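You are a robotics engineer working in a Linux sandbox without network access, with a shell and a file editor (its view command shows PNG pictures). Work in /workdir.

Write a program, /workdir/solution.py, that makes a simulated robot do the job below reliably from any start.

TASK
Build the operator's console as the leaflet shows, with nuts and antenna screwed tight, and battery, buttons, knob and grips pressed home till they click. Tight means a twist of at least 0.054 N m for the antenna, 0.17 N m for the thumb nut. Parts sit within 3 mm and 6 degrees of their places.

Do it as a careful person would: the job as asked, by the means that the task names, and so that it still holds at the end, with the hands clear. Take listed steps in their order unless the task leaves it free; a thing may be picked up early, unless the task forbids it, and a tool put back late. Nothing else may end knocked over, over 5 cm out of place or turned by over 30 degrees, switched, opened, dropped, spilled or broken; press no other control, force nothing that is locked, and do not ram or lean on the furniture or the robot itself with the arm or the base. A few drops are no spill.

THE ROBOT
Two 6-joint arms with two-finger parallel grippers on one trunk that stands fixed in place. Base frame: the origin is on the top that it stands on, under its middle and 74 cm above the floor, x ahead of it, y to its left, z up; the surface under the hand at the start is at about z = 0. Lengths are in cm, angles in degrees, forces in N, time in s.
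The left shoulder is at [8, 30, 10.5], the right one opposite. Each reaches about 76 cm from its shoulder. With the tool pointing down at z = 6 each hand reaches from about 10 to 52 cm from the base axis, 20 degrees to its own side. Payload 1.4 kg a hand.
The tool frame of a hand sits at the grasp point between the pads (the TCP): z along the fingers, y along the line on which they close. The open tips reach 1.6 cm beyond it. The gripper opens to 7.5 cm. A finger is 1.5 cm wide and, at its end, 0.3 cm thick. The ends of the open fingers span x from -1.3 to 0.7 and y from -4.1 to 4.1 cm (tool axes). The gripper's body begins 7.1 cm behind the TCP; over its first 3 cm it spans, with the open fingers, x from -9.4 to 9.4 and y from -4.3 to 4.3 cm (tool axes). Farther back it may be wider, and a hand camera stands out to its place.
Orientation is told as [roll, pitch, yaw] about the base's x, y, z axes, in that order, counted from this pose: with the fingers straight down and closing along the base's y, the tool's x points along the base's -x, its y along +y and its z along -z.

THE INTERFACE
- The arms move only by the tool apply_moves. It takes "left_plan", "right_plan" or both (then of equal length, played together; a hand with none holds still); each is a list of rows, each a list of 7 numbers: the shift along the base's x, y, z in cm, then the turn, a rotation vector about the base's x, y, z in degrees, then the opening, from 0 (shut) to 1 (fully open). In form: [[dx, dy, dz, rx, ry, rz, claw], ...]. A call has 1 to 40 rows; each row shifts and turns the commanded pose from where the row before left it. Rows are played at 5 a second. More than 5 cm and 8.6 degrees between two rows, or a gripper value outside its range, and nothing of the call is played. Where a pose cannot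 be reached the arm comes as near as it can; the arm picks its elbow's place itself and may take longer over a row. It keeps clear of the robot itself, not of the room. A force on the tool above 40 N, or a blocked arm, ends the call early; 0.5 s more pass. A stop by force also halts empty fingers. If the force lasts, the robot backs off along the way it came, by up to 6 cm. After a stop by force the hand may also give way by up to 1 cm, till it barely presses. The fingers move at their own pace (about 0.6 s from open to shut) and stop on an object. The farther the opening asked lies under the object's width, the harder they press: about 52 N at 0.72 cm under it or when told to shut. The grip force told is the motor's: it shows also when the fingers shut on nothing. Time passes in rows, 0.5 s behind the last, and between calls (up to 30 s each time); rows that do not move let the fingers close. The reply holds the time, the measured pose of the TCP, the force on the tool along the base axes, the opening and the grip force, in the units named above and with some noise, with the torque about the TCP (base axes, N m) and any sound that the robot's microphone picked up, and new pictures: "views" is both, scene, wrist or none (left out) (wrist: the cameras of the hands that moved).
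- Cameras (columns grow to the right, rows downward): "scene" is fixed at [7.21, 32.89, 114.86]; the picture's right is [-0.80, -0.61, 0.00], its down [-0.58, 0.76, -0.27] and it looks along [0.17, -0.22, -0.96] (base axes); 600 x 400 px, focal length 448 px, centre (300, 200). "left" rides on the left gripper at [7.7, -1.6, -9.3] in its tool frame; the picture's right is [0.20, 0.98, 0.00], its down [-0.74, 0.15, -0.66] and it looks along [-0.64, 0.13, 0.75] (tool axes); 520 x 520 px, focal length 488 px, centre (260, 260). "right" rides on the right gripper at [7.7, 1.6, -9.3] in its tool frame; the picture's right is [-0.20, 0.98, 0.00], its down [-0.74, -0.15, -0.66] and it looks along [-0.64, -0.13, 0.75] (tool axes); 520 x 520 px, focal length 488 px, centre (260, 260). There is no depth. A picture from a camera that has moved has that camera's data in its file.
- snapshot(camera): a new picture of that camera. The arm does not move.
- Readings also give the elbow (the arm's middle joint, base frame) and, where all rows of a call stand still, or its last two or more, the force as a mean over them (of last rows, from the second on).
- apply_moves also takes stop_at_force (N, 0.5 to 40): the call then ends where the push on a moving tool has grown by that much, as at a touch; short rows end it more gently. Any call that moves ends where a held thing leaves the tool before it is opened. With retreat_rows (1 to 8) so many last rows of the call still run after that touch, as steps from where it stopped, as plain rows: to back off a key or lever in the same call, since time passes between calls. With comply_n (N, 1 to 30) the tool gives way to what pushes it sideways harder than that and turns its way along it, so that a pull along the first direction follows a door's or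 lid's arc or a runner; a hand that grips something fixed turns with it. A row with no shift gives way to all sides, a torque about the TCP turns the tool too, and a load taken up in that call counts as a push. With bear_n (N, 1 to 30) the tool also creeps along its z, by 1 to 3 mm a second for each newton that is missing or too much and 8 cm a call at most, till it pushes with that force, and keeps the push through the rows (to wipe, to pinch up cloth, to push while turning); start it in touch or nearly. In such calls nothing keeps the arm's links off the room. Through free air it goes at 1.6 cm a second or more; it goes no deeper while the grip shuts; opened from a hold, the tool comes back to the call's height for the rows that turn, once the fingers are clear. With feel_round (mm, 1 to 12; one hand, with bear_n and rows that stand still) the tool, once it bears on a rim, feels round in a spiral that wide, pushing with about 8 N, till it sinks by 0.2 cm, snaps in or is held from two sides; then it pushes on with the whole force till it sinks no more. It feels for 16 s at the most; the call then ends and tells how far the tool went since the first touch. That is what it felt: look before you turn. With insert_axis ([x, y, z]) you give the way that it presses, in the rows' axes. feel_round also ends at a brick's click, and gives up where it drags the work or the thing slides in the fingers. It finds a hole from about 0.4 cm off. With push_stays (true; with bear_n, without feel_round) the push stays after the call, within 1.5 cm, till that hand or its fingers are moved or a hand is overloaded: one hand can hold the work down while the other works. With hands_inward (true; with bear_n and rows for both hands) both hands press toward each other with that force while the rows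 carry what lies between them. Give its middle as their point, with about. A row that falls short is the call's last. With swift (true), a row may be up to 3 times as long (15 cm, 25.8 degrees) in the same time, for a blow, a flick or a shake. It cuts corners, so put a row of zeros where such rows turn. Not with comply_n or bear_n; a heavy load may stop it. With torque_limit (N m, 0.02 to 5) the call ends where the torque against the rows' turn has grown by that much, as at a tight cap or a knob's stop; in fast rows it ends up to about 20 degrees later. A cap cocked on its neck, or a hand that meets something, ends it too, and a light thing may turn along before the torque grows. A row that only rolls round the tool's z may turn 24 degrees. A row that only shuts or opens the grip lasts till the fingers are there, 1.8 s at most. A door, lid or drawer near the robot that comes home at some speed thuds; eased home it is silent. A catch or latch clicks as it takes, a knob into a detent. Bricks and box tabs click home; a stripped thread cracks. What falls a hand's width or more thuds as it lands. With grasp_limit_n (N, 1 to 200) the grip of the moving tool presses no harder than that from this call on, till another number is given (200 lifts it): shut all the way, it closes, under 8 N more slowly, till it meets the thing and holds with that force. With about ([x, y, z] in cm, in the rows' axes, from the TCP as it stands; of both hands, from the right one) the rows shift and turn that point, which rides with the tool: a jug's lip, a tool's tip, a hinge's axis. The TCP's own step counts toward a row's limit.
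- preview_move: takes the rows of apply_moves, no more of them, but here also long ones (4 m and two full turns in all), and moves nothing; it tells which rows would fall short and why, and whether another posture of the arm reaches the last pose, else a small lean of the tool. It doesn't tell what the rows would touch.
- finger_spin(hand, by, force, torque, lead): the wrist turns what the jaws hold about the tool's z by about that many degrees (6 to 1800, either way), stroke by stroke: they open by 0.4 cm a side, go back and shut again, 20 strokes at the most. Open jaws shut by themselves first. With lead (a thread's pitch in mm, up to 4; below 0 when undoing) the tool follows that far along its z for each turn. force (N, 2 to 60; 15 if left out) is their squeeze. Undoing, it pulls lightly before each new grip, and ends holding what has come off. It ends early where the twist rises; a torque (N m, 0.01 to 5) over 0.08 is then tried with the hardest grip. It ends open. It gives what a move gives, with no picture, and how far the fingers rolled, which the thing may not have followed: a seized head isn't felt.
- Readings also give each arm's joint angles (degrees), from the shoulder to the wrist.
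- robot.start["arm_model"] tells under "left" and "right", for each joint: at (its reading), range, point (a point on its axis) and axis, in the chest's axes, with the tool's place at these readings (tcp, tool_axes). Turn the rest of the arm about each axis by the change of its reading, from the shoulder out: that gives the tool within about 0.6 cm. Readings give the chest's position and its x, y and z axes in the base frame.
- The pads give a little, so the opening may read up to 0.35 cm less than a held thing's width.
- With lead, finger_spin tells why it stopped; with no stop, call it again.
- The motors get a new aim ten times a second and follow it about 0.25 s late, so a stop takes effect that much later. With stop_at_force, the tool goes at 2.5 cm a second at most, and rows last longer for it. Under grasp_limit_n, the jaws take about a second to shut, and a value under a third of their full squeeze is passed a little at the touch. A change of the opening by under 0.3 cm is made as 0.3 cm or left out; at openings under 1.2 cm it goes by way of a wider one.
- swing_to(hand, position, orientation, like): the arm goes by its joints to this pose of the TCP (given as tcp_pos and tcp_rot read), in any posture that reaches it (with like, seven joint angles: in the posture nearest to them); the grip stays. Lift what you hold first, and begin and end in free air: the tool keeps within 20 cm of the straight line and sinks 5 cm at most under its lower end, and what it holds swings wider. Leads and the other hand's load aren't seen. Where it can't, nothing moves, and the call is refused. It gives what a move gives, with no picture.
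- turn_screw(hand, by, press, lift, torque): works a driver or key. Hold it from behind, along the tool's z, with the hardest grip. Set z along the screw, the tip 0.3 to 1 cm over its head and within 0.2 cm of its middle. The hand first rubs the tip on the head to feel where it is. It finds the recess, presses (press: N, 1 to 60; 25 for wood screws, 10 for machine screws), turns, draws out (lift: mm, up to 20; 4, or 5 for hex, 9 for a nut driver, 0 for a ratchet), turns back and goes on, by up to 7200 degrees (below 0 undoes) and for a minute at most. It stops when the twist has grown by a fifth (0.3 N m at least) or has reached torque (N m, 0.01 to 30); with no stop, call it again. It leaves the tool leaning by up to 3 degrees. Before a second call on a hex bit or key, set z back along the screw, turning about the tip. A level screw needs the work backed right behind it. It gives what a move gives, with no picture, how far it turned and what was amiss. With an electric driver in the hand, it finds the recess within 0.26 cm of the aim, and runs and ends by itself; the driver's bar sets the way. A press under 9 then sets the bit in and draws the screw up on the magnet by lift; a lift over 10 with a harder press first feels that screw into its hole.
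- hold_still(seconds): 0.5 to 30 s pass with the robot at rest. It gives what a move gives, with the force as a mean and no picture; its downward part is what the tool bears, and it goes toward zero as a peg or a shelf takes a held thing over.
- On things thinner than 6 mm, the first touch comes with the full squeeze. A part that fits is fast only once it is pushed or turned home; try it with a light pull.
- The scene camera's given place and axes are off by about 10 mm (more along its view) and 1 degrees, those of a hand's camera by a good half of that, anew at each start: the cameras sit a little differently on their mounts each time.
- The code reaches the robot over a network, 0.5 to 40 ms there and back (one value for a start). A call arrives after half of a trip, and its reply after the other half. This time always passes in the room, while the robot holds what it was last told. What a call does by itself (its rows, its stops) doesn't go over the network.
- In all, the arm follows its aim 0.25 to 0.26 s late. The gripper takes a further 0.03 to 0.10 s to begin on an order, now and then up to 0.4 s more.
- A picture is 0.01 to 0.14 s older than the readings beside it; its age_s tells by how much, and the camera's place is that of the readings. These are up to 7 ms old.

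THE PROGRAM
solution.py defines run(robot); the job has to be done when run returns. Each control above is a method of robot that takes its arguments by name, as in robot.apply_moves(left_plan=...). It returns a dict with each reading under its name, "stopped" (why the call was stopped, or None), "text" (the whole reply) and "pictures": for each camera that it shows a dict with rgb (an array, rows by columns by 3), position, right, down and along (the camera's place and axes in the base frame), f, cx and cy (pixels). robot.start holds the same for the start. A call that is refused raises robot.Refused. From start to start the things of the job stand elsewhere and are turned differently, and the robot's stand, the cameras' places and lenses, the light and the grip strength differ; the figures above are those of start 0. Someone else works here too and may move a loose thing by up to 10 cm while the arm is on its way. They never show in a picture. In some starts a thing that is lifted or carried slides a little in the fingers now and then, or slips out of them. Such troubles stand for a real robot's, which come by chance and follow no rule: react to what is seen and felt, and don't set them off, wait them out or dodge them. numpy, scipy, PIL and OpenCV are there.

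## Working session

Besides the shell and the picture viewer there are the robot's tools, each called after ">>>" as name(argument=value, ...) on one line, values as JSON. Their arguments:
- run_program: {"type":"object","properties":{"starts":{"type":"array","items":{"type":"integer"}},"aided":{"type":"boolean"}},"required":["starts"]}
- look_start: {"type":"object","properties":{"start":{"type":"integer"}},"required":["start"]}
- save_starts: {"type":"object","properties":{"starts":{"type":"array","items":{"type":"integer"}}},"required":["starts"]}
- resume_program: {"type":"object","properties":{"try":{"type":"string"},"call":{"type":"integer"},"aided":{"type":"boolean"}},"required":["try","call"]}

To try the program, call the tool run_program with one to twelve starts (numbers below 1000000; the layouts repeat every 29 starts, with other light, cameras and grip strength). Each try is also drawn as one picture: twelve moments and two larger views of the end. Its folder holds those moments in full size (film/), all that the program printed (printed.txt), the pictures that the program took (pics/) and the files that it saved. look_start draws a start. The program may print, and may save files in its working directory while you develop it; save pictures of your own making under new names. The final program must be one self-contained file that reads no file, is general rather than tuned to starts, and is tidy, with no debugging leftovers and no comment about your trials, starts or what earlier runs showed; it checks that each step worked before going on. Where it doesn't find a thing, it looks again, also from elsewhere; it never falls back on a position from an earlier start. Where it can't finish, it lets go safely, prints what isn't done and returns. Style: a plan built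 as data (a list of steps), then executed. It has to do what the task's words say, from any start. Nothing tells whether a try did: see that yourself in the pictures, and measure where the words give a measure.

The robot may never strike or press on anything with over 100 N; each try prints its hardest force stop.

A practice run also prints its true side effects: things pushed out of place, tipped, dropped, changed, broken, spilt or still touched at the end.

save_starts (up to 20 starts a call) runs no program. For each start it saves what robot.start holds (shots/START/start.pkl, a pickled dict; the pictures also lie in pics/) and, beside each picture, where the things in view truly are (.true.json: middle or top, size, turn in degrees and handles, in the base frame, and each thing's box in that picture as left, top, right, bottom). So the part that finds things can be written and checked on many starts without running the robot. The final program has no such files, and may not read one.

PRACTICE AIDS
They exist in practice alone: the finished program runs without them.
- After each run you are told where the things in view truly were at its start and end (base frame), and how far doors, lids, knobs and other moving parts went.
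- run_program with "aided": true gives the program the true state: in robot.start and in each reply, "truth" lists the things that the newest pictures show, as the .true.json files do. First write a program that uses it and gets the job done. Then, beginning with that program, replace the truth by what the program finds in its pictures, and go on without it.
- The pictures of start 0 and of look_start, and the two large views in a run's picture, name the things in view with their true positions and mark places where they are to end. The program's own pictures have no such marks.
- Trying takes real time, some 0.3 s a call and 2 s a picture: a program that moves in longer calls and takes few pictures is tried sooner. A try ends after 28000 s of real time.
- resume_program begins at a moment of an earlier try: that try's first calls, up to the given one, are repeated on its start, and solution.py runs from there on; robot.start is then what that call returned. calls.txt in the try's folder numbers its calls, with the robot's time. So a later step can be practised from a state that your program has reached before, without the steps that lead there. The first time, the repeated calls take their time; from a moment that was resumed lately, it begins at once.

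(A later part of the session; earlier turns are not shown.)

```bash
cd /workdir; cat src/e_world.py
```

```text
# ----------------------------------------------------------------------------------------------
# The world: one Kalman filter holds the errors of both arms and the places of all things
# ----------------------------------------------------------------------------------------------

OFFSETS, SLACK, MOUNT, STAND = (np.arange(6) + 6 * part for part in range(4))
ARM_DOUBT = np.r_[[2, 2, 2, 2.5, 2.5, 3], [0.08, 0.04, 0.05, 0.08, 0.08, 0.1],
                  [0.45, 0.45, 0.8, 0.5, 0.5, 0.5], [0.25, 0.25, 0.5, 0.5, 0.8, 0.1]]
FLAT, YAWS = [0, 1, 5], range(0, 360, 18)
VAGUE = np.diag([0.5, 0.5, 0.5, 3, 3, 3])


class Thing:
    """Its place is x, y and yaw on the table or, once fitted, in the case; rest is its pose on that place.

    A small thing counts as tumbled from when something went wrong with it until it is seen to stand upright.
    """

    def __init__(self, kind, slots):
        self.kind, self.slots = kind, slots
        self.rest, self.parent, self.step, self.known = np.eye(4), None, None, False
        self.failures, self.tumbled = [], False

    def upset(self):
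        self.tumbled = len(self.kind.rests) > 1


class World:
    def __init__(self):
        kinds = [kind for kind in KINDS.values() for _ in range(kind.count)]
        first = 2 * len(ARM_DOUBT)
        self.things = [Thing(kind, first + 3 * number + np.arange(3)) for number, kind in enumerate(kinds)]
        self.case, self.leaflet, self.hints = *self.things[:2], {name: [] for name in KINDS}
        self.cov = np.diag(np.r_[ARM_DOUBT, ARM_DOUBT, np.ones(3 * len(kinds))] ** 2)
        self.state = np.zeros(len(self.cov))

    def forget(self, slots, values, spreads):
        self.cov[slots, :] = self.cov[:, slots] = 0
        self.state[slots], self.cov[slots, slots] = values, np.square(spreads)

    def loosen(self, slots, spreads):
        self.cov[slots, slots] += np.square(spreads)

    def put(self, thing, place, spreads=(3, 3, 20), rest=None, parent=None):
        thing.rest, thing.parent, thing.known = np.eye(4) if rest is None else rest, parent, True
        thing.failures = []
        self.forget(thing.slots, place, spreads)

    def lose(self, thing, near):
        """A thing is not where it was thought to be; the search for it will begin near that place."""
        thing.known, thing.parent, thing.step = False, None, None
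        thing.upset()
        self.hints[thing.kind.name].append((2.0, near))

    def ground(self, thing):
        x, y, yaw = self.state[thing.slots]
        return (self.ground(thing.parent) if thing.parent else np.eye(4)) @ pose([x, y, 0], yaw=yaw)

    def frame(self, thing):
        return self.ground(thing) @ thing.rest

    def loose(self, name, known=True):
        return [thing for thing in self.things if thing.kind.name == name and thing.known == known and not thing.parent]

    def place_leaflet(self, glimpses):
        """Stands the leaflet, facing the robot, where it meets most glimpses of paper and fewest of the bare table."""
        eyes, rays, votes = map(np.concatenate, zip(*glimpses))
        places = []
        for ground in (pose([x, 0, 0], yaw=yaw) for x in np.arange(42, 70, 0.5) for yaw in range(-104, -75, 2)):
            starts, ways = carry(inv(ground @ EASEL), eyes), rays @ (ground @ EASEL)[:3, :3]
            along, up, _ = (starts - ways * starts[:, 2:] / np.minimum(ways[:, 2:], -1e-6)).T
            weights = votes * (up > 0) * (up < SHEET[1]) * (starts[:, 2] > 0)
            sums = np.convolve(np.histogram(along, np.arange(-70, 71), weights=weights)[0], np.ones(SHEET[0]), "same")
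            places.append((sums.max(), ground @ pose([sums.argmax() - 70, 0, 0])))
        ground = max(places, key=lambda place: place[0])[1]
        self.put(self.leaflet, [*ground[:2, 3], yaw_of(ground)], (1, 1, 2))

    def slopes(self, arm, frame, thing=None):
        """How the pose of a frame, as the arm's camera sees it, changes with each entry of the state."""
        slopes = np.zeros((6, len(self.state)))
        _, pivots, axes = arm.chain.links(arm.true(arm.link))
        local = inv(frame) @ arm.stand()
        axes = axes @ local[:3, :3].T
        joints = np.c_[np.radians(np.cross(carry(local, pivots), axes)), axes].T
        slopes[:, arm.slots] = -np.c_[joints, joints, transfer(frame, arm.camera()), transfer(frame, arm.stand())]
        while thing:
            about = self.ground(thing) @ pose(yaw=-self.state[thing.slots[2]])
            slopes[:, thing.slots] = transfer(frame, about)[:, FLAT]
            thing = thing.parent
        return slopes

    def learn(self, slopes, doubt, step, gained):
        """Takes in a fit that began with this doubt and moved its pose by step."""
        link = self.cov @ slopes.T
        self.state += link @ np.linalg.solve(doubt, step)
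        self.cov -= link @ np.linalg.solve(np.eye(6) + gained @ doubt, gained) @ link.T
        self.cov = (self.cov + self.cov.T) / 2


def model_doubt(shape, frame, lying):
    """What a fit cannot tell, because a shape is never quite the thing: mostly its distance and its tilt."""
    ray, swings = carry(inv(frame), [0, 0, 0]) - shape.middle, transfer(np.eye(4), pose(shape.middle))[:, 3:]
    doubt = np.diag(np.r_[[0.012] * 3, [0.06 + 1.5 / shape.size] * 3] ** 2) + swings @ swings.T * 25 * lying
    doubt[:3, :3] += np.outer(ray, ray) * (0.002 + 0.025 / shape.size) ** 2
    return doubt


class Match:
    """A shape fitted to a picture: from a guess with the given doubt, or from the likeliest of some starts.

    Glints hide some edges of a part that lies, so the bar is lower for that.
    """

    def __init__(self, picture, shape, guess, doubt, others, starts=()):
        lying = shape.size < 10 and guess[:3, 2] @ picture.up < 0.8
        self.doubt, self.bar = doubt + model_doubt(shape, guess, lying), 0.72 if lying else 1.0
        ray = carry(guess, shape.middle) @ guess[:3, :3]
        blur = picture.focal / max(norm(ray), 8) * np.sqrt(np.linalg.eigvalsh(doubt[:3, :3])[-1])
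        deep = 3 * np.sqrt(unit(ray) @ doubt[:3, :3] @ unit(ray))
        slid, fits = [slide(picture, shape, start, 10, deep, others) for start in starts], []
        if not starts and blur > 2.5:
            count = round(np.sqrt(doubt[5, 5]) / 2.5) if shape.size > 15 else 0
            slid = [slide(picture, shape, guess @ pose(yaw=4 * turns), 3 * blur, deep, others)
                    for turns in range(-count, count + 1)]
        for start, _ in sorted(slid, key=lambda result: -result[1])[:3] + [(guess, 0)] * (not starts):
            if all(result[1] < 0.65 for result in fits):
                fits.append(fit(picture, shape, guess, self.doubt, others, start))
        self.frame, self.edges, self.gained = max(fits, key=lambda result: result[1])
        self.step = step_of(inv(guess) @ self.frame)
        self.surprise = float(self.step @ np.linalg.solve(self.doubt, self.step))
        self.sight = Sight(picture, shape, self.frame, others)
        self.merit = self.edges * self.sight.likeness * np.exp(-self.surprise / 60)
        near = norm(carry(self.frame, shape.middle) - carry(guess, shape.middle)) < 0.9
        self.good = (self.edges > 0.5 * self.bar and self.sight.likeness > 0.15 and self.surprise < 30
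                     and (near or self.merit > 0.3))

    def convinces(self, kind):
        """Whether the fit is good enough for a thing that was not expected there."""
        if not self.good or self.merit < 0.38 * self.bar or self.sight.likeness < 0.4:
            return False
        if kind.shape.size > 10:
            return self.sight.area > 10000 and self.sight.share > 0.35 * kind.vague
        return self.edges > 0.58 * self.bar and self.sight.share > 0.7 and self.sight.alone > 0.4


class Look:
    """Brings the world up to date with one picture of a hand's camera."""

    def __init__(self, world, arm, data):
        self.world, self.arm, self.seen, self.holding = world, arm, {}, False
        self.picture = picture = Picture(data, arm.gains)
        picture.up = arm.camera()[2, :3]
        world.forget(arm.slots[SLACK], 0, ARM_DOUBT[SLACK])
        world.loosen(arm.slots[OFFSETS], [0.02] * 6)
        world.loosen(world.case.slots, [0.02, 0.02, 0.05])
        hand = fingers(arm.opening)
        if not arm.mounted:
            self.find_fingers(hand)
        picture.hand = [(hand, inv(arm.mount()))]
        if arm.held:
            self.holding = self.follow_held()
            picture.hand.append((arm.held.kind.pinched(arm.opening), arm.hold))

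    def body(self, thing):
        shape = thing.kind.pinched(self.arm.opening) if thing is self.arm.pinching else thing.kind.shape
        return shape, inv(self.arm.camera()) @ self.world.frame(thing)

    def around(self, shape, frame, things):
        """Those of the things that overlap a shape in the picture."""
        box = self.picture.frames(shape, frame)
        bodies = [self.body(thing) for thing in things if thing.known and box]
        boxes = [self.picture.frames(*body) for body in bodies]
        return [body for body, other in zip(bodies, boxes)
                if other and (other[0] < box[1] + 10).all() and (other[1] > box[0] - 10).all()]

    def scene(self, thing):
        body = self.body(thing)
        return *body, self.around(*body, [other for other in self.world.things if other is not thing])

    def find_fingers(self, hand):
        """Where the fingers appear tells how the camera sits on the hand."""
        slopes = np.zeros((6, len(self.world.state)))
        slopes[:, self.arm.slots[MOUNT]] = -transfer(np.eye(4), self.arm.mount())
        match = Match(self.picture, hand, inv(self.arm.mount()), slopes @ self.world.cov @ slopes.T, [])
        note("fingers", self.arm.name, match.edges, match.surprise, match.step)  #dbg
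        if match.edges > 0.62 and match.surprise < 30:
            self.world.learn(slopes, match.doubt, match.step, match.gained)
            self.arm.mounted = True

    def taken(self, thing):
        """The pose, in the camera's frame, of a thing that the fingers have shut on and may have tipped a little."""
        if self.track(thing, 0.15):
            return self.body(thing)[1]
        shape, frame, others = self.scene(thing)
        about = transfer(frame, inv(self.arm.mount()) @ pose(PAD))
        level, tipped = (Match(self.picture, shape, frame, about * np.square(spreads) @ about.T, others)
                         for spreads in ([0.15, 0.15, 0.1, 0.5, 0.5, 2], [0.15, 0.15, 0.1, 5, 3, 3]))
        match = tipped if tipped.edges > max(level.edges + 0.08, 0.6 * tipped.bar) else level
        note("  taken", level.edges, tipped.edges, match.sight.likeness, match.surprise, match.step)  #dbg
        return match.frame if match.edges > 0.43 * match.bar and match.surprise < 20 else None

    def follow_held(self):
        """Checks that the part is still in the fingers, and takes note where it has slid in them."""
        arm = self.arm
        shape = arm.held.kind.pinched(arm.opening)
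        others = self.around(shape, arm.hold, self.world.things)
        about = transfer(arm.grip(), pose(PAD))
        match = None
        for scale in (1, 4):
            doubt = about @ np.diag((scale * np.array([0.03, 0.02, 0.08, 0.3, 2.0, 0.3])) ** 2) @ about.T
            wider = Match(self.picture, shape, arm.hold, doubt, others)
            note("  held", scale, "edges", wider.edges, "like", wider.sight.likeness, "surprise", wider.surprise, wider.step)  #dbg
            if not match or (wider.edges > match.edges + 0.12 and wider.surprise < 30):
                match = wider
            if match.edges > 0.75:
                break
        if match.edges < 0.42 or abs(arm.opening - arm.width) > 0.6:
            pad = inv(arm.grip()) @ pose(PAD)
            swings = [pad @ pose(axes=turn([0, lean, 0])) @ inv(pad) for lean in range(-21, 22, 7)]
            starts = [arm.hold @ swing @ pose(-drop * UP) for swing in swings for drop in np.arange(0, 3.6, 0.5)]
            doubt = about @ np.diag(np.square([0.7, 0.1, 0.7, 2, 10, 4])) @ about.T + np.diag(np.eye(6)[2] * 2)
            wider = Match(self.picture, shape, arm.hold, doubt, others, starts)
            note("  held wide edges", wider.edges, "like", wider.sight.likeness, "surprise", wider.surprise, wider.step)  #dbg
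            if wider.edges > max(0.5, match.edges + 0.15) and wider.merit > 0.2:
                match = wider
        corners = [self.picture.project(carry(frame, shape.corners)) for frame in (arm.hold, match.frame)]
        drift = np.linalg.norm(corners[0] - corners[1], axis=1)[self.picture.inside(corners[0])].mean()
        if match.edges > 0.5:
            drift > 2.2 and note("SLID", shape.size, drift, match.step)  #dbg
            arm.hold, arm.width = match.frame if drift > 2.2 else arm.hold, arm.opening
        return match.edges > 0.15 and arm.opening > 0.25 and abs(arm.opening - arm.width) < 0.6

    def track(self, thing, shift=0.0, starts=()):
        """Fits a known thing where it should be, or within shift of that; forgets it where it has gone."""
        world = self.world
        shape, frame, others = self.scene(thing)
        sight, mark = Sight(self.picture, shape, frame, others), thing.parent and shape.size > 8
        least = 0 if mark else 0.3 if shift else 0.5
        if sight.area < 200 or (sight.share < least and sight.area < 5000) or norm(frame[:3, 3]) > 65:
            return False
        slopes = world.slopes(self.arm, world.frame(thing), thing)
        slots = np.r_[(world.case if mark else thing).slots, self.arm.slots[SLACK]]
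        spreads = np.r_[shift, shift, min(10, 60 / shape.size) * shift, [0 if self.seen else min(shift, 0.5)] * 6]
        leeway = np.c_[slopes[:, slots] * spreads, VAGUE * thing.kind.vague]
        match = Match(self.picture, shape, frame, slopes @ world.cov @ slopes.T + leeway @ leeway.T, others, starts)
        match.good |= thing is self.arm.pinching and match.edges > 0.55 and match.surprise < 50
        note("  track", thing.kind.name, shift, "edges", match.edges, "like", match.sight.likeness, "surprise", match.surprise, "share", sight.share, "bare", sight.bare, match.step[:3], match.good)  #dbg
        if match.good:
            world.loosen(slots, spreads)
            world.learn(slopes, match.doubt, match.step, match.gained)
            self.seen[thing] = match
            self.arm.oriented |= bool(mark) or thing is world.case
        elif not shift and (not thing.parent or mark and match.edges > 0.5):
            return self.track(thing, 0.3 if mark else 0.7)
        elif sight.bare > 0.6 and not thing.parent and thing is not world.case:
            thing.known = False
        return match.good

    def gauge(self, thing):
        """Fits a part that may not be down on its seat."""
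        shape, frame, others = self.scene(thing)
        slopes = self.world.slopes(self.arm, self.world.frame(thing), thing)
        doubt = slopes @ self.world.cov @ slopes.T + np.diag(np.square([0, 0, 0.3, 2, 2, 0]))
        match = Match(self.picture, shape, frame, doubt, others)
        note("GAUGE", thing.kind.name, "edges", match.edges, "like", match.sight.likeness, "surprise", match.surprise, "share", match.sight.share, match.step)  #dbg
        return match

    def track_all(self):
        """Tracks what is in view, first the parts of the console that show most."""
        things = [thing for thing in self.world.things
                  if thing.known and thing is not self.world.leaflet and self.picture.frames(*self.body(thing))]
        for thing in sorted(things, key=lambda one: -Sight(self.picture, *self.scene(one)).area * (not one.kind.vague)):
            self.track(thing)

    def on_table(self, pixels, height):
        camera = self.arm.camera()
        rays = self.picture.rays(pixels) @ camera[:3, :3].T
        return camera[:3, 3] + rays * (height - camera[2, 3]) / np.minimum(rays[..., 2:], -0.05)

    def glimpses(self):
        """Lines of sight, each with a vote: for paper, or against it where the table shows."""
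        picture, camera = self.picture, self.arm.camera()
        paper = (likeness(picture.smooth[::12, ::12], PAPER) > 0.4) & ~picture.bare[::12, ::12]
        votes = (paper - 2.0 * picture.bare[::12, ::12]) * (1 - picture.cover(picture.hand)[::12, ::12])
        rays = picture.rays(12 * np.argwhere(votes)[:, ::-1]) @ camera[:3, :3].T
        return np.broadcast_to(camera[:3, 3], rays.shape), rays, votes[votes != 0]

    def height_doubt(self):
        slopes = self.world.slopes(self.arm, pose(self.on_table(self.picture.centre, 0)))[2]
        return np.sqrt(slopes @ self.world.cov @ slopes)

    def place_of(self, frame, rest):
        """The place on the table that a pose in the camera's frame stands for."""
        ground = frame @ inv(rest)
        return [*self.on_table(self.picture.project(ground[:3, 3]), 0)[:2], yaw_of(self.arm.camera() @ ground)]

    def blobs(self):
        """The patches that are neither table nor anything seen, largest first, each with its outline."""
        picture, leaflet = self.picture, self.world.leaflet
        taken = picture.cover([*picture.hand, *map(self.body, [*self.seen, *[leaflet] * leaflet.known])])
        taken = cv2.dilate(taken, np.ones((9, 9), np.uint8)) > 0
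        mask = cv2.morphologyEx((~picture.bare & ~taken).astype(np.uint8), cv2.MORPH_OPEN, np.ones((3, 3), np.uint8))
        free = cv2.erode((~taken).astype(np.uint8), np.ones((5, 5), np.uint8), borderValue=0) > 0
        count, labels, stats, _ = cv2.connectedComponentsWithStats(mask)
        for number in sorted(range(1, count), key=lambda number: -stats[number, 4]):
            if stats[number, 4] > 120:
                blob = (labels == number).astype(np.uint8)
                outline = max(cv2.findContours(blob, cv2.RETR_EXTERNAL, cv2.CHAIN_APPROX_NONE)[0], key=len)[:, 0]
                yield np.argwhere(blob)[:, ::-1], outline, free[outline[:, 1], outline[:, 0]]

    def guesses(self, kind, tumbled, pixels, outline, free):
        """The poses, in the camera's frame, in which a thing of this kind could have made the patch."""
        shape, whole, deep = kind.shape, free.mean() > 0.9 and not tumbled, 2.5 * self.height_doubt()
        chords = np.roll(self.on_table(outline, 1), -8, 0) - self.on_table(outline, 1)
        square = np.degrees(np.angle(((chords[:, 0] + 1j * chords[:, 1]) ** 4)[free & np.roll(free, -8)].sum())) / 4
        yaws = square + np.arange(0, kind.period or 1, 90)
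        yaws = np.r_[yaws - 22, yaws, yaws + 22] if kind.period and shape.size < 16 else yaws
        for rest, yaw in product(kind.rests, YAWS) if tumbled else product(kind.rests[:1], yaws):
            spot = self.on_table(pixels.mean(0), 0.7 * carry(rest, shape.middle)[2])
            frame = inv(self.arm.camera()) @ pose([*spot[:2], 0], yaw=yaw) @ rest
            area = Sight(self.picture, shape, frame).area
            if (0.3 if whole else 0.2) * area < len(pixels) < 2.2 * area:
                reach = shape.size * (0.18 if whole else 0.32) * self.picture.focal / norm(frame[:3, 3])
                yield *slide(self.picture, shape, frame, reach, deep), rest

    def try_out(self, kind, place, rest, others):
        """Fits a kind of thing in a rest, close to a place on the table."""
        ground = pose([*place[:2], 0], yaw=place[2])
        slopes = self.world.slopes(self.arm, ground @ rest)
        leeway = transfer(ground @ rest, ground)[:, FLAT] * [0.5, 0.5, min(12, 80 / kind.shape.size)]
        doubt = slopes @ self.world.cov @ slopes.T + leeway @ leeway.T + VAGUE ** 2 * kind.vague
        frame = inv(self.arm.camera()) @ ground @ rest
        return Match(self.picture, kind.shape, frame, doubt, self.around(kind.shape, frame, others), [frame])

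    def identify(self, kind, tumbled, pixels, outline, free):
        """The best fits of a kind to a patch, or to what the patch has of its colours, each with its rest."""
        every = len(pixels) // 1500 + 1
        colours = self.picture.smooth[pixels[::every, 1], pixels[::every, 0]]
        similar = np.repeat(likeness(colours[:, None], 0.85 * kind.palette).max(1) > 0.4, every)[:len(pixels)]
        pixels = pixels if similar.mean() > 0.55 else pixels[similar]
        guesses = self.guesses(kind, tumbled, pixels, outline, free) if len(pixels) >= 120 else []
        for frame, _, rest in sorted(guesses, key=lambda guess: -guess[1])[:8 if tumbled else 3]:
            yield self.try_out(kind, self.place_of(frame, rest), rest, self.seen), rest

    def attitudes(self, thing):
        """Each way in which a thing might stand or lie where it is: how well it fits, its place and its rest."""
        others, spot = [other for other in self.world.things if other is not thing], self.world.state[thing.slots[:2]]
        for rest, yaw in product(thing.kind.rests, YAWS):
            match = self.try_out(thing.kind, [*spot, yaw], rest, others)
            edges = Edges(self.picture, thing.kind.shape, match.frame)
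            score = match.merit * match.edges * np.sqrt(edges.trust @ np.minimum(edges.strength, 80))
            yield score, self.place_of(match.frame, rest), rest

    def discover(self):
        """Finds out what the patches are that nothing accounts for."""
        tried = set()
        while blob := next((blob for blob in self.blobs() if len(blob[0]) not in tried), None):
            tried.add(len(blob[0]))
            if norm(self.on_table(blob[0].mean(0), 0) - self.arm.camera()[:3, 3]) < 60:
                self.explain(blob)

    def explain(self, blob):
        world, found, spot = self.world, [], self.on_table(blob[0].mean(0), 0)[:2]
        for kind in KINDS.values():
            missing = [thing for thing in world.things if thing.kind is kind and thing not in self.seen
                       and not thing.parent and thing not in (self.arm.held, world.leaflet)]
            if missing:
                tumbled = any(thing.tumbled and thing.known * norm(world.state[thing.slots[:2]] - spot) < 10
                              for thing in missing)
                found += [(match.merit * (1.35 if tumbled else 1), match, rest, missing)
                          for match, rest in self.identify(kind, tumbled, *blob)]
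        note(" blob", len(blob[0]), self.on_table(blob[0].mean(0), 0)[:2], [(e[3][0].kind.name, f'{e[1].merit:.2f} {e[1].edges:.2f} {e[1].sight.share:.2f}') for e in sorted(found, key=lambda e: -e[0])[:3]])  #dbg
        if not found:
            return
        odds, match, rest, missing = max(found, key=lambda entry: entry[0])
        kind, place = missing[0].kind, self.place_of(match.frame, rest)
        rival = max((entry[0] for entry in found if entry[3][0].kind is not kind), default=0)
        ways = {one: norm(world.state[one.slots[:2]] - place[:2]) if one.known else 3 for one in missing}
        thing = min(ways, key=ways.get)
        grazed = kind.shape.size < 10 and unit(match.frame[:3, 3]) @ self.picture.up > -0.65
        if match.convinces(kind) and odds > max(1.25 * rival, 0.55 * (ways[thing] > 13)) and not grazed:
            note(" FOUND", thing.kind.name, np.array(place), thing.known and world.state[thing.slots])  #dbg
            world.put(thing, place, (10, 10, 60), rest)
            thing.tumbled |= tilt_of(rest) > 1
            self.track(thing, starts=[match.frame])
        elif match.merit > 0.15:
            world.hints[kind.name].append((match.merit * (0.3 + match.sight.share), place))
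```

```bash
cd /workdir; cat src/g_paths.py src/b_parts.py; cat x_drop.py; cat dr.sh
```

```text
# ----------------------------------------------------------------------------------------------
# Room to move: the hand as a cloud of balls, everything else as upright boxes with round corners
# ----------------------------------------------------------------------------------------------

PARK = np.array([0.0, -38.0, 112.0, 82.0, 90.0, 0.0])
CRUISE = 8.5
TRUNK = [[0, 0, 0, 5.5, 5.5, 5.5, -1, 13], [0, 0, 0, 4, 4, 4, -1, 200],
         *([6, y, 0, 3.4, 10.2, 1, -1, 2] for y in (-30, 30)), *([6, y, 0, 4, 4, 4, -1, 15] for y in (-30, 30))]
FEET = np.array([[6, 30], [6, -30], [0, 0]])


def feet_near(frame):
    """The ways from a pose to those feet of the arms and the trunk that a hand there might meet."""
    return [way for way in FEET - frame[:2, 3] if norm(way) < 20]


def between(a, b, spacing):
    return np.linspace(a, b, int(np.linalg.norm(np.subtract(b, a), axis=-1).max() / spacing) + 2)


def finger_cloud():
    rings = np.vstack([between(a, b, 0.9)[:-1] for a, b in zip(FINGER, FINGER[1:])])
    return np.vstack([between(ring[a], ring[b], 0.7) for ring in rings for a, b in ((0, 1), (3, 2))])


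def body_cloud():
    under = [(x, y, -7.9, 0.8) for x in np.linspace(-8.7, 8.7, 14) for y in np.linspace(-3.7, 3.7, 7)]
    sides = [(x, y, -10.5, 2.3) for x in np.linspace(-7.6, 7.9, 6) for y in (-2.5, 2.5)]
    return np.array(under + sides + [(-4.4, 0, -14, 5.5)])


FINGER_CLOUD, BODY_CLOUD = finger_cloud(), body_cloud()


def hand_cloud(opening):
    one = np.c_[FINGER_CLOUD + [0, opening / 2, 0], np.zeros(len(FINGER_CLOUD))]
    return np.vstack([one, one * [1, -1, 1, 1], BODY_CLOUD])


def part_cloud(kind, frame):
    """The sides and the underside of a part."""
    points = []
    for rings, _ in kind.bulk:
        rings = rings[:, ::2] if rings.shape[1] > 12 and np.ptp(rings[0], axis=0).max() < 5 else rings
        lines = [*zip(rings[0], rings[-1]), *zip(rings[0], np.roll(rings[0], 1, 0)), *zip(rings[0], rings[0, ::-1])]
        points += [between(a, b, 1.0) for a, b in lines]
    points = np.unique((np.vstack(points) / 0.3).round(), axis=0) * 0.3
    return np.c_[carry(frame, points), np.zeros(len(points))]


def boxes_of(kind, ground, rest):
    """Rows of x, y, yaw, half length, half width, corner radius, bottom and top."""
    rows = []
    for rings, _ in kind.bulk:
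        points = carry(rest, rings.reshape(-1, 3))
        low, high = points.min(0), points.max(0)
        half, middle = (high - low)[:2] / 2, (high + low) / 2
        corner = (half.sum() - np.abs(points - middle)[:, :2].sum(1).max()) / (2 - np.sqrt(2))
        rows.append([*carry(ground, middle)[:2], yaw_of(ground), *half, min(corner, *half), -1, high[2]])
    return rows


class Room:
    """What an arm has to keep clear of."""

    def __init__(self, arm, wall, but=None):
        self.arm, world = arm, arm.world
        self.boxes = [*TRUNK, [0, wall + 50, 0, 200, 50, 0, -1, 200], [8, -30 * arm.side, 0, 22, 7, 5, 14, 50]]
        for thing in world.things:
            if thing.known and thing is not but:
                self.boxes += boxes_of(thing.kind, world.ground(thing), thing.rest)

    def gaps(self, balls, table=True, boxes=None):
        """How far each ball (x, y, z, radius) stays from everything, up to 3 cm."""
        flat = balls.reshape(-1, 4).astype(np.float32)
        x, y, z, radius = np.ascontiguousarray(flat.T)
        gaps = np.minimum(z - radius, 3) if table else np.full(len(z), 3.0)
        low, high = (flat[:, :3] - flat[:, 3:]).min(0) - 3, (flat[:, :3] + flat[:, 3:]).max(0) + 3
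        for cx, cy, yaw, length, width, corner, bottom, top in boxes or self.boxes:
            cos, sin = np.cos(np.radians(yaw)), np.sin(np.radians(yaw))
            dx, dy = abs(cos) * length + abs(sin) * width, abs(sin) * length + abs(cos) * width
            if cx + dx < low[0] or cx - dx > high[0] or cy + dy < low[1] or cy - dy > high[1] or top < low[2]:
                continue
            near = np.flatnonzero((np.abs(x - cx) - radius < dx + 3) & (np.abs(y - cy) - radius < dy + 3)
                                  & (z - radius < top + 3))
            u = np.abs((x[near] - cx) * cos + (y[near] - cy) * sin) - length + corner
            v = np.abs((y[near] - cy) * cos - (x[near] - cx) * sin) - width + corner
            side = np.hypot(u.clip(0), v.clip(0)) + np.maximum(u, v).clip(None, 0) - corner
            over = np.maximum(z[near] - top, bottom - z[near])
            gap = np.hypot(side.clip(0), over.clip(0)) + np.maximum(side, over).clip(None, 0)
            gaps[near] = np.minimum(gaps[near], gap - radius[near])
        return gaps.reshape(balls.shape[:-1])

    def balls(self, postures, cloud):
        tool, pivots, _ = self.arm.chain.links(self.arm.true(postures))
        tool, pivots = self.arm.stand() @ tool, carry(self.arm.stand(), pivots)
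        points = cloud[:, :3] @ tool[:, :3, :3].swapaxes(1, 2) + tool[:, None, :3, 3]
        points = np.concatenate([points, pivots[:, 2:5], (pivots[:, 2:3] + pivots[:, 3:4]) / 2], 1)
        radii = np.broadcast_to(np.r_[cloud[:, 3], 6, 5, 4.5, 5][:, None], points.shape[:2] + (1,))
        return np.concatenate([points, radii], 2)

    def clearance(self, postures, cloud, table=True):
        return self.gaps(self.balls(postures, cloud), table).min(1) if len(postures) else np.zeros(0)

    def retreat(self, tools, rise):
        """The shifts that take tools up by rise and, close to the arm's foot, away from that between the jaws."""
        away = (tools[..., :3, 3] - self.arm.chain.pivots[0]) * [1, 1, 0]
        free = unit(np.cross(tools[..., :3, 1], UP))
        run = np.clip(17 - np.linalg.norm(away, axis=-1, keepdims=True), 0, max(rise - 1.5, 0))
        return UP * rise + run * free * (free * unit(away)).sum(-1, keepdims=True)

    def permits(self, tool, opening):
        """Asks the robot whether it finds the way down to a pose clear of its own body."""
        arm = self.arm
        down = self.column(arm.posture(tool)[0], 7)[::-1]
        frames = arm.chain.place(np.vstack([np.linspace(arm.aim, down[0], 9)[1:-1], down]))
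        rows = rows_of(arm.sent, frames, opening / WIDEST)[0]
        return "fall short" not in arm.robot.preview_move(**{arm.name + "_plan": rows})["text"]

    def risk(self, tool, opening):
        """What it costs that the hand comes close to the robot's own body at a pose."""
        cost = np.inf
        for spare, price in ((0.4, 4.0), (1.3, 0.0)):
            if not all(self.permits(pose([*spare * unit(way), -0.2]) @ tool, opening) for way in feet_near(tool)):
                break
            cost = price
        return cost

    def column(self, q, height):
        """Postures above q, a centimetre apart; where the wrist is at its end the tool tips over."""
        arm, count = self.arm, int(np.ceil(max(height, 0.01)))
        tool = arm.tool(q)
        goals = np.array([pose(self.retreat(tool, rise)) @ tool for rise in np.linspace(0, height, count + 1)])
        postures, margins = arm.posture(goals, q)
        postures[0] = q
        for number in range(1, count + 1):
            if margins[number] < 2 or np.abs(postures[number] - postures[number - 1]).max() > 9:
                postures[number], margins[number + 1:] = postures[number - 1], 0
                slopes = arm.chain.motions(postures[number], PAD)[:3, :3]
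                shift = goals[number, :3, 3] - goals[number - 1, :3, 3]
                postures[number, :3] += np.linalg.solve(slopes @ slopes.T + 3e-4 * np.eye(3), slopes @ shift)
        return postures

    def route(self, start, goal, cloud, level=0.0):
        """A way up, across and down again, as low as it can be but not under level; None if there is none."""
        lows = [(ball[:, 2] - ball[:, 3]).min() for ball in self.balls(np.array([start, goal]), cloud)]
        for top in np.arange(max(level, min(lows)), max(22, min(lows) + 1), 1.5):
            up, down = self.column(start, max(top - lows[0], 0)), self.column(goal, max(top - lows[1], 0))
            count = int(4 * strides(self.arm.chain.place(np.linspace(up[-1], down[-1], 6))).sum()) + 2
            across = np.linspace(up[-1], down[-1], min(count, 60))
            balls = self.balls(across, cloud)
            if (balls[..., 2] - balls[..., 3]).min() > level - 0.5 and self.gaps(balls).min() > 1.2:
                return [*up[1:], *down[::-1]]
        return None

    def viewpoint(self, spot, distance, way):
        """A posture from which the hand's camera looks at a spot, as nearly along the given way as it can."""
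        arm = self.arm
        views = [turn([0, 0, bearing]) @ turn([0, slant, 0]) @ turn([0, 0, roll]) @ DOWN for slant in (0, 12, 24, 36)
                 for bearing in range(0, 360 if slant else 1, 45) for roll in range(0, 360, 30)]
        cameras = np.array([pose(spot - axes @ [0, -0.08 * distance, distance], axes) for axes in views])
        postures, margins = arm.posture(cameras @ inv(arm.mount()))
        costs = np.degrees(np.arccos(np.clip(cameras[:, :3, 2] @ way, -1, 1))) + 0.08 * np.abs(postures - arm.link).max(1)
        usable = np.flatnonzero(margins > 4)
        balls = self.balls(postures[usable], hand_cloud(WIDEST)[::3]) if len(usable) else np.zeros((0, 1, 4))
        usable = usable[(self.gaps(balls).min(1) > 2.9) & (balls[..., 2].min(1) > CRUISE)] if len(usable) else usable
        return postures[usable[costs[usable].argmin()]] if len(usable) else None
# ----------------------------------------------------------------------------------------------
# The things on the table. The console's axes: x to the operator's right, y to the back, z up
# ----------------------------------------------------------------------------------------------

TABLE, SHADE, HOLE = (85, 112, 132), (44, 58, 70), (12, 12, 12)
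BLACK, RUBBER, WHITE, PAPER = (29, 31, 32), (58, 63, 64), (150, 154, 152), (160, 163, 160)
GREY, LIP, BEIGE, STEEL, TIN = (102, 104, 102), (126, 128, 127), (133, 133, 122), (100, 118, 130), (118, 117, 110)
GREEN, YELLOW, BLUE, RED, ORANGE = (26, 82, 44), (152, 122, 20), (27, 62, 122), (128, 32, 29), (140, 65, 23)
BRASS, KNURL, RESIN, SCREEN, LIME = (114, 86, 19), (76, 76, 42), (17, 46, 26), (79, 93, 77), (115, 142, 12)
# Metal mirrors the table at its sides, and shows another colour where it faces upward.
SHEENS = {STEEL: TIN, KNURL: BRASS}

FLOOR, STANDOFF, POCKET, RIM, FACE, STEM, STUD, STICK = 0.7, 1.2, 1.5, 4.0, 4.4, 5.3, 5.4, 7.9
STICKS = [(-8.0, -4.0), (8.0, -4.0)]
STUDS = [(-10.8, 0.6), (10.8, 0.6)]
PINS = [(4.2, 1.8), (-4.2, -1.5)]
KEYS = {"green": (GREEN, (-4.05, -4.3)), "yellow": (YELLOW, (-1.35, -4.3)),
        "blue": (BLUE, (1.35, -4.3)), "white": (WHITE, (4.05, -4.3))}
BATTERY, RADIO, DIAL, STOP = (-8.0, 4.2), (7.8, 4.4), (-2.8, 4.5), (2.6, 4.4)
SHEET, EASEL = (42, 29.7), pose([0, 0, 0.5], turn([58, 0, 0]))
PAINT = 0.004
BORE = rod(HOLE, 0.31, 0, -2 * PAINT)


def ring(colour, outer, inner, middle, z, at):
    return [rod(colour, outer, z, z + PAINT, at), rod(middle, inner, z, z + 2 * PAINT, at)]


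def peg(colour, radius, z0, z1, at=(0, 0)):
    return lathe(colour, (radius, z0), (radius, z1 - 0.19), (radius - 0.09, z1), at=at)


def pocket(length, width, at):
    solids = []
    for side in range(4):
        span, breadth = (width, length) if side % 2 else (length, width)
        foot, top = (oblong(0.167, breadth + 0.11) + [span / 2 + gap, 0] for gap in (0.175, 0.27))
        wall = [stack(GREY, [foot, top], [FLOOR, POCKET]), stack(LIP, [top, top], [POCKET, POCKET + PAINT])]
        solids += moved(wall, pose([*at, 0], yaw=90 * side))
    return solids


def case_solids():
    outer, inner = oblong(25, 15, 0.8), oblong(24.2, 14.2)
    corners = (outer[2::6] + outer[3::6]) / 2
    solids = [block(GREY, 24.2, 14.2, 0, FLOOR)]
    for side in range(4):
        after = (side + 1) % 4
        wall = [corners[side], *np.roll(outer, -6 * side, 0)[3:9], corners[after], inner[after], inner[side]]
        solids.append(stack(BEIGE, [wall, wall], [0, RIM]))
    for at in STICKS:
        solids += pocket(3.4, 3.4, at)
    solids += pocket(3.6, 2.8, RADIO) + pocket(4.4, 2.8, BATTERY)
    solids.append(block(RED, 0.87, 2.55, FLOOR, FLOOR + 0.04, (-9.59, 4.2)))
    solids += [rod(LIP, 0.38, FLOOR, STANDOFF, (x, y)) for x in (-4.2, 4.2) for y in (-5.4, 5.4)]
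    solids += [rod(LIP, 0.47, FLOOR, STANDOFF, at) for at in PINS]
    for at in STUDS:
        solids += [rod(GREY, 0.63, FLOOR, RIM, at), rod(WHITE, 0.29, RIM, STUD, at)]
    return solids + moved([block(ORANGE, 20, 1.36, 0, PAINT, (0, 2.11))], pose([0, -7.5, 0], turn([90, 0, 0])))


def board_solids():
    solids = [block(RESIN, 10.4, 12.2, 0, 0.2), block(BLACK, 2.2, 1.95, 0.2, 1.4)]
    solids += [block(WHITE, 0.23, 2.0, 0.2, 2.0, (0.44 * fin - 1.1, 0)) for fin in range(6)]
    for at in PINS:
        solids += ring(BRASS, 0.54, 0.34, SHADE, 0.2, at)
    for at in [at for _, at in KEYS.values()] + [DIAL, STOP]:
        size = 1.97 if at == STOP else 1.36
        solids += [block(BLACK, size, size, 0.2, 2.16, at), peg(STEEL if at == DIAL else WHITE, 0.3, 2.16, 4.1, at)]
    return solids


def panel_solids():
    solids = [block(BLACK, 25, 15, 0, 0.4, corner=0.8), block(BLACK, 5.55, 2.38, 0.4, 1.81),
              block(SCREEN, 4.83, 1.67, 1.81, 1.81 + PAINT), rod(SHADE, 0.62, 0.4, 0.4 + PAINT, RADIO)]
    for colour, at in KEYS.values():
        solids += ring(colour, 1.228, 0.955, BLACK, 0.4, at)
    solids += ring(WHITE, 1.56, 1.38, BLACK, 0.4, DIAL) + ring(YELLOW, 2.236, 0.836, BLACK, 0.4, STOP)
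    solids += [rod(SHADE, 1.03, 0.4, 0.4 + PAINT, at) for at in STICKS]
    return solids + [rod(HOLE, 0.335, 0.4, 0.4 + PAINT, at) for at in STUDS]


def dish_solids():
    return [block((85, 88, 88), 9.8, 9.8, 0, 2.4, corner=1.4), block((26, 28, 26), 9.3, 9.3, 2.4, 2.4 + PAINT, corner=1.1),
            lathe(LIME, *dome(3.25, 3.9, 3.25, -32))]


class Kind:
    """A sort of thing: its looks, the turn after which it looks the same, and how it is gripped.

    level is the height at which the pads take it; widths are its sizes there along its y and x.
    A thing that is only in the way has a vague shape and a bulk for the hand to keep clear of.
    A soft thing gives in the grip and is held gently.
    tight is the twist (N m) to which a thing has to be screwed; weight (N) is told where it matters to the arm.
    tilts are those at which it can lie after a fall, tipped toward x; it is then taken at the height waist.
    """

    def __init__(self, name, solids, period=0, level=None, widths=(), count=1, bulk=None, soft=False, tight=0.0,
                 weight=0.0, tilts=(), waist=1.2):
        self.name, self.shape, self.period, self.count = name, Shape(solids), period, count
        self.level, self.widths, self.soft, self.tight, self.weight = level, widths, soft, tight, weight
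        self.lever = min(self.shape.size / 2.7, 11) if period else 0.0
        self.waist, self.vague = waist, bulk is not None
        self.bulk = bulk or [solid for solid in solids if np.ptp(solid[0].reshape(-1, 3), axis=0).min() > 0.1]
        self.palette = np.unique(np.r_[self.shape.colours, self.shape.sheens], axis=0)
        self.rests = [np.eye(4), *(self.shape.resting(turn([0, tilt, 0]) @ turn([0, 0, side]))
                                   for tilt in tilts for side in range(0, period or 1, 90))]

    def pinched(self, opening):
        """Its shape between the fingers."""
        share = np.clip((opening + 0.1) / self.widths[0], 0.5, 1)
        return Shape(moved(self.shape.solids, np.diag([1, share, 1, 1]))) if self.soft else self.shape


KINDS = {kind.name: kind for kind in [
    Kind("case", case_solids(), 360),
    Kind("leaflet", moved([block(PAPER, *SHEET, -0.3, 0, (0, SHEET[1] / 2))], EASEL), 360,
         bulk=[block(PAPER, SHEET[0] + 2, 19 - y, 0, 3 + 1.75 * y, (0, 8.8 + y / 2)) for y in np.arange(0, 15, 1.5)]),
    Kind("ball in its dish", dish_solids(), 90, bulk=[block(GREY, 10.4, 10.4, 0, 2.7, corner=1.5), rod(LIME, 3.6, 0, 7.5)]),
    Kind("face panel", panel_solids(), 360, 1.15, (2.38, 5.55), weight=2.4),
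    Kind("circuit board", board_solids(), 360, 1.25, (2.0, 2.43), weight=0.6),
    Kind("joystick module", [block(BLACK, 3.4, 3.4, 0, 2.3), lathe(WHITE, (1.22, 2.3), (1.08, 2.85)),
                             peg(STEEL, 0.3, 2.85, 7.2)], 90, 1.85, (3.4, 3.4), count=2, tilts=(90,), waist=1.6),
    Kind("radio module", [block(RESIN, 3.6, 2.8, 0, 0.42), block(STEEL, 3.59, 2.79, 0.42, 2.15),
                          block(TIN, 3.59, 2.79, 2.15, 2.15 + PAINT), rod(BRASS, 0.405, 2.15, 4.0),
                          peg(BRASS, 0.32, 4.0, 4.6), block(GREEN, 3.6, 2.8, 0, -PAINT)],
         180, 1.68, (2.8, 3.6), tilts=(90, 123, 129), waist=1.5),
    Kind("battery", [block(BLUE, 4.4, 2.8, 0, 2.35), block(RED, 1.04, 2.8, 2.35, 2.35 + PAINT, (-1.68, 0))]
         + [block(WHITE, *bar, 2.35, 2.35 + 2 * PAINT, (-1.7, 0)) for bar in ((0.75, 0.26), (0.26, 0.75))],
         360, 1.85, (2.8, 4.4), tilts=(90, 180)),
    Kind("antenna", [rod(KNURL, 0.7, 0, 1.79), lathe(BLACK, (0.58, 1.79), (0.485, 5.9), (0.29, 6.2)), BORE],
         level=1.2, widths=(1.4,), tight=0.054, tilts=(93,), waist=2.8),
    Kind("dust boot", [rod((44, 48, 51), 1.7, 0, 0.79), rod((55, 59, 62), 1.255, 0.79, 1.31),
                       rod((70, 74, 76), 0.8, 1.31, 1.83), rod(HOLE, 0.33, 1.83, 1.83 + PAINT),
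                       rod((70, 74, 76), 1.7, 0, -PAINT), BORE],
         level=0.8, widths=(3.4,), count=2, soft=True, tilts=(90, 130, 180)),
    Kind("stop button", [rod((60, 14, 14), 0.9, 0, 1.02), BORE,
                         lathe(RED, (1.59, 1.02), (1.59, 1.86), (1.27, 2.16), (0.87, 2.42), (0.4, 2.58))],
         level=1.3, widths=(3.2,), tilts=(56, 90, 137, 150, 165, 180), waist=1.5),
    Kind("ball grip", [lathe(ORANGE, (0.8, 0), (1.0, 0.48)), lathe(ORANGE, (1.0, 0.48), *dome(1.34, 1.38, 1.36, -32)),
                       rod((70, 38, 22), 0.8, 0, -PAINT), BORE],
         level=0.95, widths=(2.7,), count=2, tilts=range(64, 181, 16), waist=1.4),
    Kind("dial knob", [lathe(STEEL, (1.1, 0), (0.995, 1.8)), rod(TIN, 0.987, 1.8, 1.8 + PAINT), BORE],
         level=1.1, widths=(2.2,), tilts=(91, 180)),
    Kind("thumb nut", [rod(KNURL, 0.62, 0, 0.4), rod(KNURL, 1.08, 0.4, 1.5), BORE,
                       *ring(BRASS, 1.08, 0.313, HOLE, 1.5, (0, 0))],
         level=1.05, widths=(2.2,), count=2, tight=0.17, tilts=(49, 90, 180)),
    *[Kind(name + " button", [lathe(colour, (0.9, 0), (0.84, 1.39)), BORE], level=1.0, widths=(1.8,), tilts=(91, 180))
      for name, (colour, _) in KEYS.items()]]}

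# One finger in the tool's frame, ring by ring from the tip, when the gripper is shut.
FINGER = np.array([[[0.63, 0.0, 1.6], [-0.41, 0.0, 1.55], [-0.16, 0.15, 1.55], [0.695, 0.27, 1.61]],
                   [[0.724, 0.0, 0.1], [-1.59, 0.0, 0.26], [-1.34, 0.15, 0.26], [0.7, 0.75, -1.08]],
                   [[0.647, 0.126, -2.0], [-2.61, 0.07, -0.85], [-2.36, 0.22, -0.85], [0.728, 1.1, -2.0]],
                   [[0.847, 0.385, -5.9], [-5.13, 0.24, -3.64], [-4.88, 0.39, -3.64], [0.69, 2.42, -5.09]],
                   [[0.7, 0.6, -7.5], [-9.4, 0.4, -5.0], [-9.2, 1.0, -5.0], [0.18, 2.44, -7.5]]])
PAD = np.array([0.0, 0.0, 1.0])
WIDEST = 7.5


def fingers(opening):
    return Shape([(((FINGER + [0, opening / 2, 0]) * [1, side, 1])[first:first + 2], BLACK)
                  for side in (1, -1) for first in range(4)])
def toss(job,name,rng):
    step=Step(name,"case",(0,0),STEM,4.6,"lay");w=job.world
    plan=job.plan(step);arm=plan.grip.arm;thing=plan.thing
    job.pick(thing,plan.grip)
    for frame in islice(free_places(job.room(arm),KINDS["circuit board"],[arm],arm.tool()[:2,3]),40):
        away=frame[:2,3]-arm.chain.pivots[0,:2];b=np.degrees(np.arctan2(away[1],away[0]))
        lean=rng.uniform(75,110);roll=rng.choice([0,0,30,-30])
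        tool=pose(frame[:3,3]+UP*rng.uniform(8.5,11),turn([0,0,b])@turn([0,-lean,0])@turn([0,0,roll])@DOWN)
        near=arm.posture(pose(frame[:3,3]+UP*10,turn([0,0,b])@turn([0,-35,0])@DOWN))[0]
        q,m=arm.posture(tool,near)
        if m>3 and job.room(arm).clearance(q[None],job.cloud(arm))[0]>0.8:
            try: job.drive(arm,q,3);break
            except Trouble as e: note('TROUBLE',e)
    arm.held=None;arm.spread(7);arm.play([arm.aim]*4)
    note('TOSSED',name,frame[:2,3]);return thing,arm,frame
def stand(job,thing,step):
    w=job.world;loose=World.loose
    w.loose=lambda name,known=True:[t for t in loose(w,name,known) if t is thing]
    try:
        for k in range(7):
            try:
                plan=job.plan(step)
                if not thing.tumbled: return note('STANDS',step.part,'after',k)
                note('RIGHT',step.part,'tilt',tilt_of(thing.rest),'to',tilt_of(plan.relay))
                job.pick(thing,plan.grip);job.set_down(plan.grip.arm,plan.relay)
            except (Trouble,job.robot.Refused) as e:
                note('TROUBLE',str(e));job.recover(step)
        note('LIES',step.part)
    finally: del w.loose
def run(robot):
    import traceback
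    job=Job(Recorder(robot));job.begin();w=job.world
    rng=np.random.default_rng(int(abs(robot.start['left_tcp_pos'][1])*100+robot.start['right_tcp_pos'][2]*1000))
    names=["radio module","battery","antenna","stop button","dust boot","ball grip"]
    for name in ("ball grip","dust boot"):
        try: job.inspect(job.find(name)[0])
        except Trouble as e: note('ERROR',repr(e))
    for name in rng.permutation(names)[:COUNT]:
        name=str(name);step=Step(name,"case",(0,0),STEM,4.6,"lay")
        if _STATE['clock']>LAST: break
        _STATE['limit']=_STATE['clock']+300
        try:
            thing,arm,frame=toss(job,name,rng)
            w.lose(thing,arm.tool()[:2,3]);job.recover(step)
            stand(job,thing,step)
        except Exception as e:
            note('ERROR',repr(e),'' if isinstance(e,Trouble) else traceback.format_exc());_STATE['limit']=1e9;job.recover(step)
    print('cpu',round(_tm.process_time()))
COUNT,LAST=4,420
for d in runs/$1_start*; do echo -n "== ${d##*start} "; grep -E "TOSSED|STANDS|LIES|RIGHT|TROUBLE|ERROR|INSPECT" $d/notes.txt | sed -E 's/^\[([0-9]+) [0-9]+s\] /\1:/; s/INSPECT ([a-z]{4})[a-z ]*\[[^]]*\] r[0-9]+ tilt ([0-9]+) yaw [-0-9]+ \[([^]]*)\] opp [0-9]+ r[0-9]+ tilt ([0-9]+) yaw [-0-9]+ \[([^]]*)\].*/\1=\2(\3|\4:\5)/; s/TOSSED ([a-z]{4}).*/\n  TOSS \1/; s/RIGHT .* to ([0-9]+).*/to\1/; s/STANDS.*/OK/; s/\.//g; s/ +/ /g' | cut -c1-70 | tr '\n' ' ' | sed 's/ [0-9]*: *TOSS/\n  TOSS/g'; echo; done
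```

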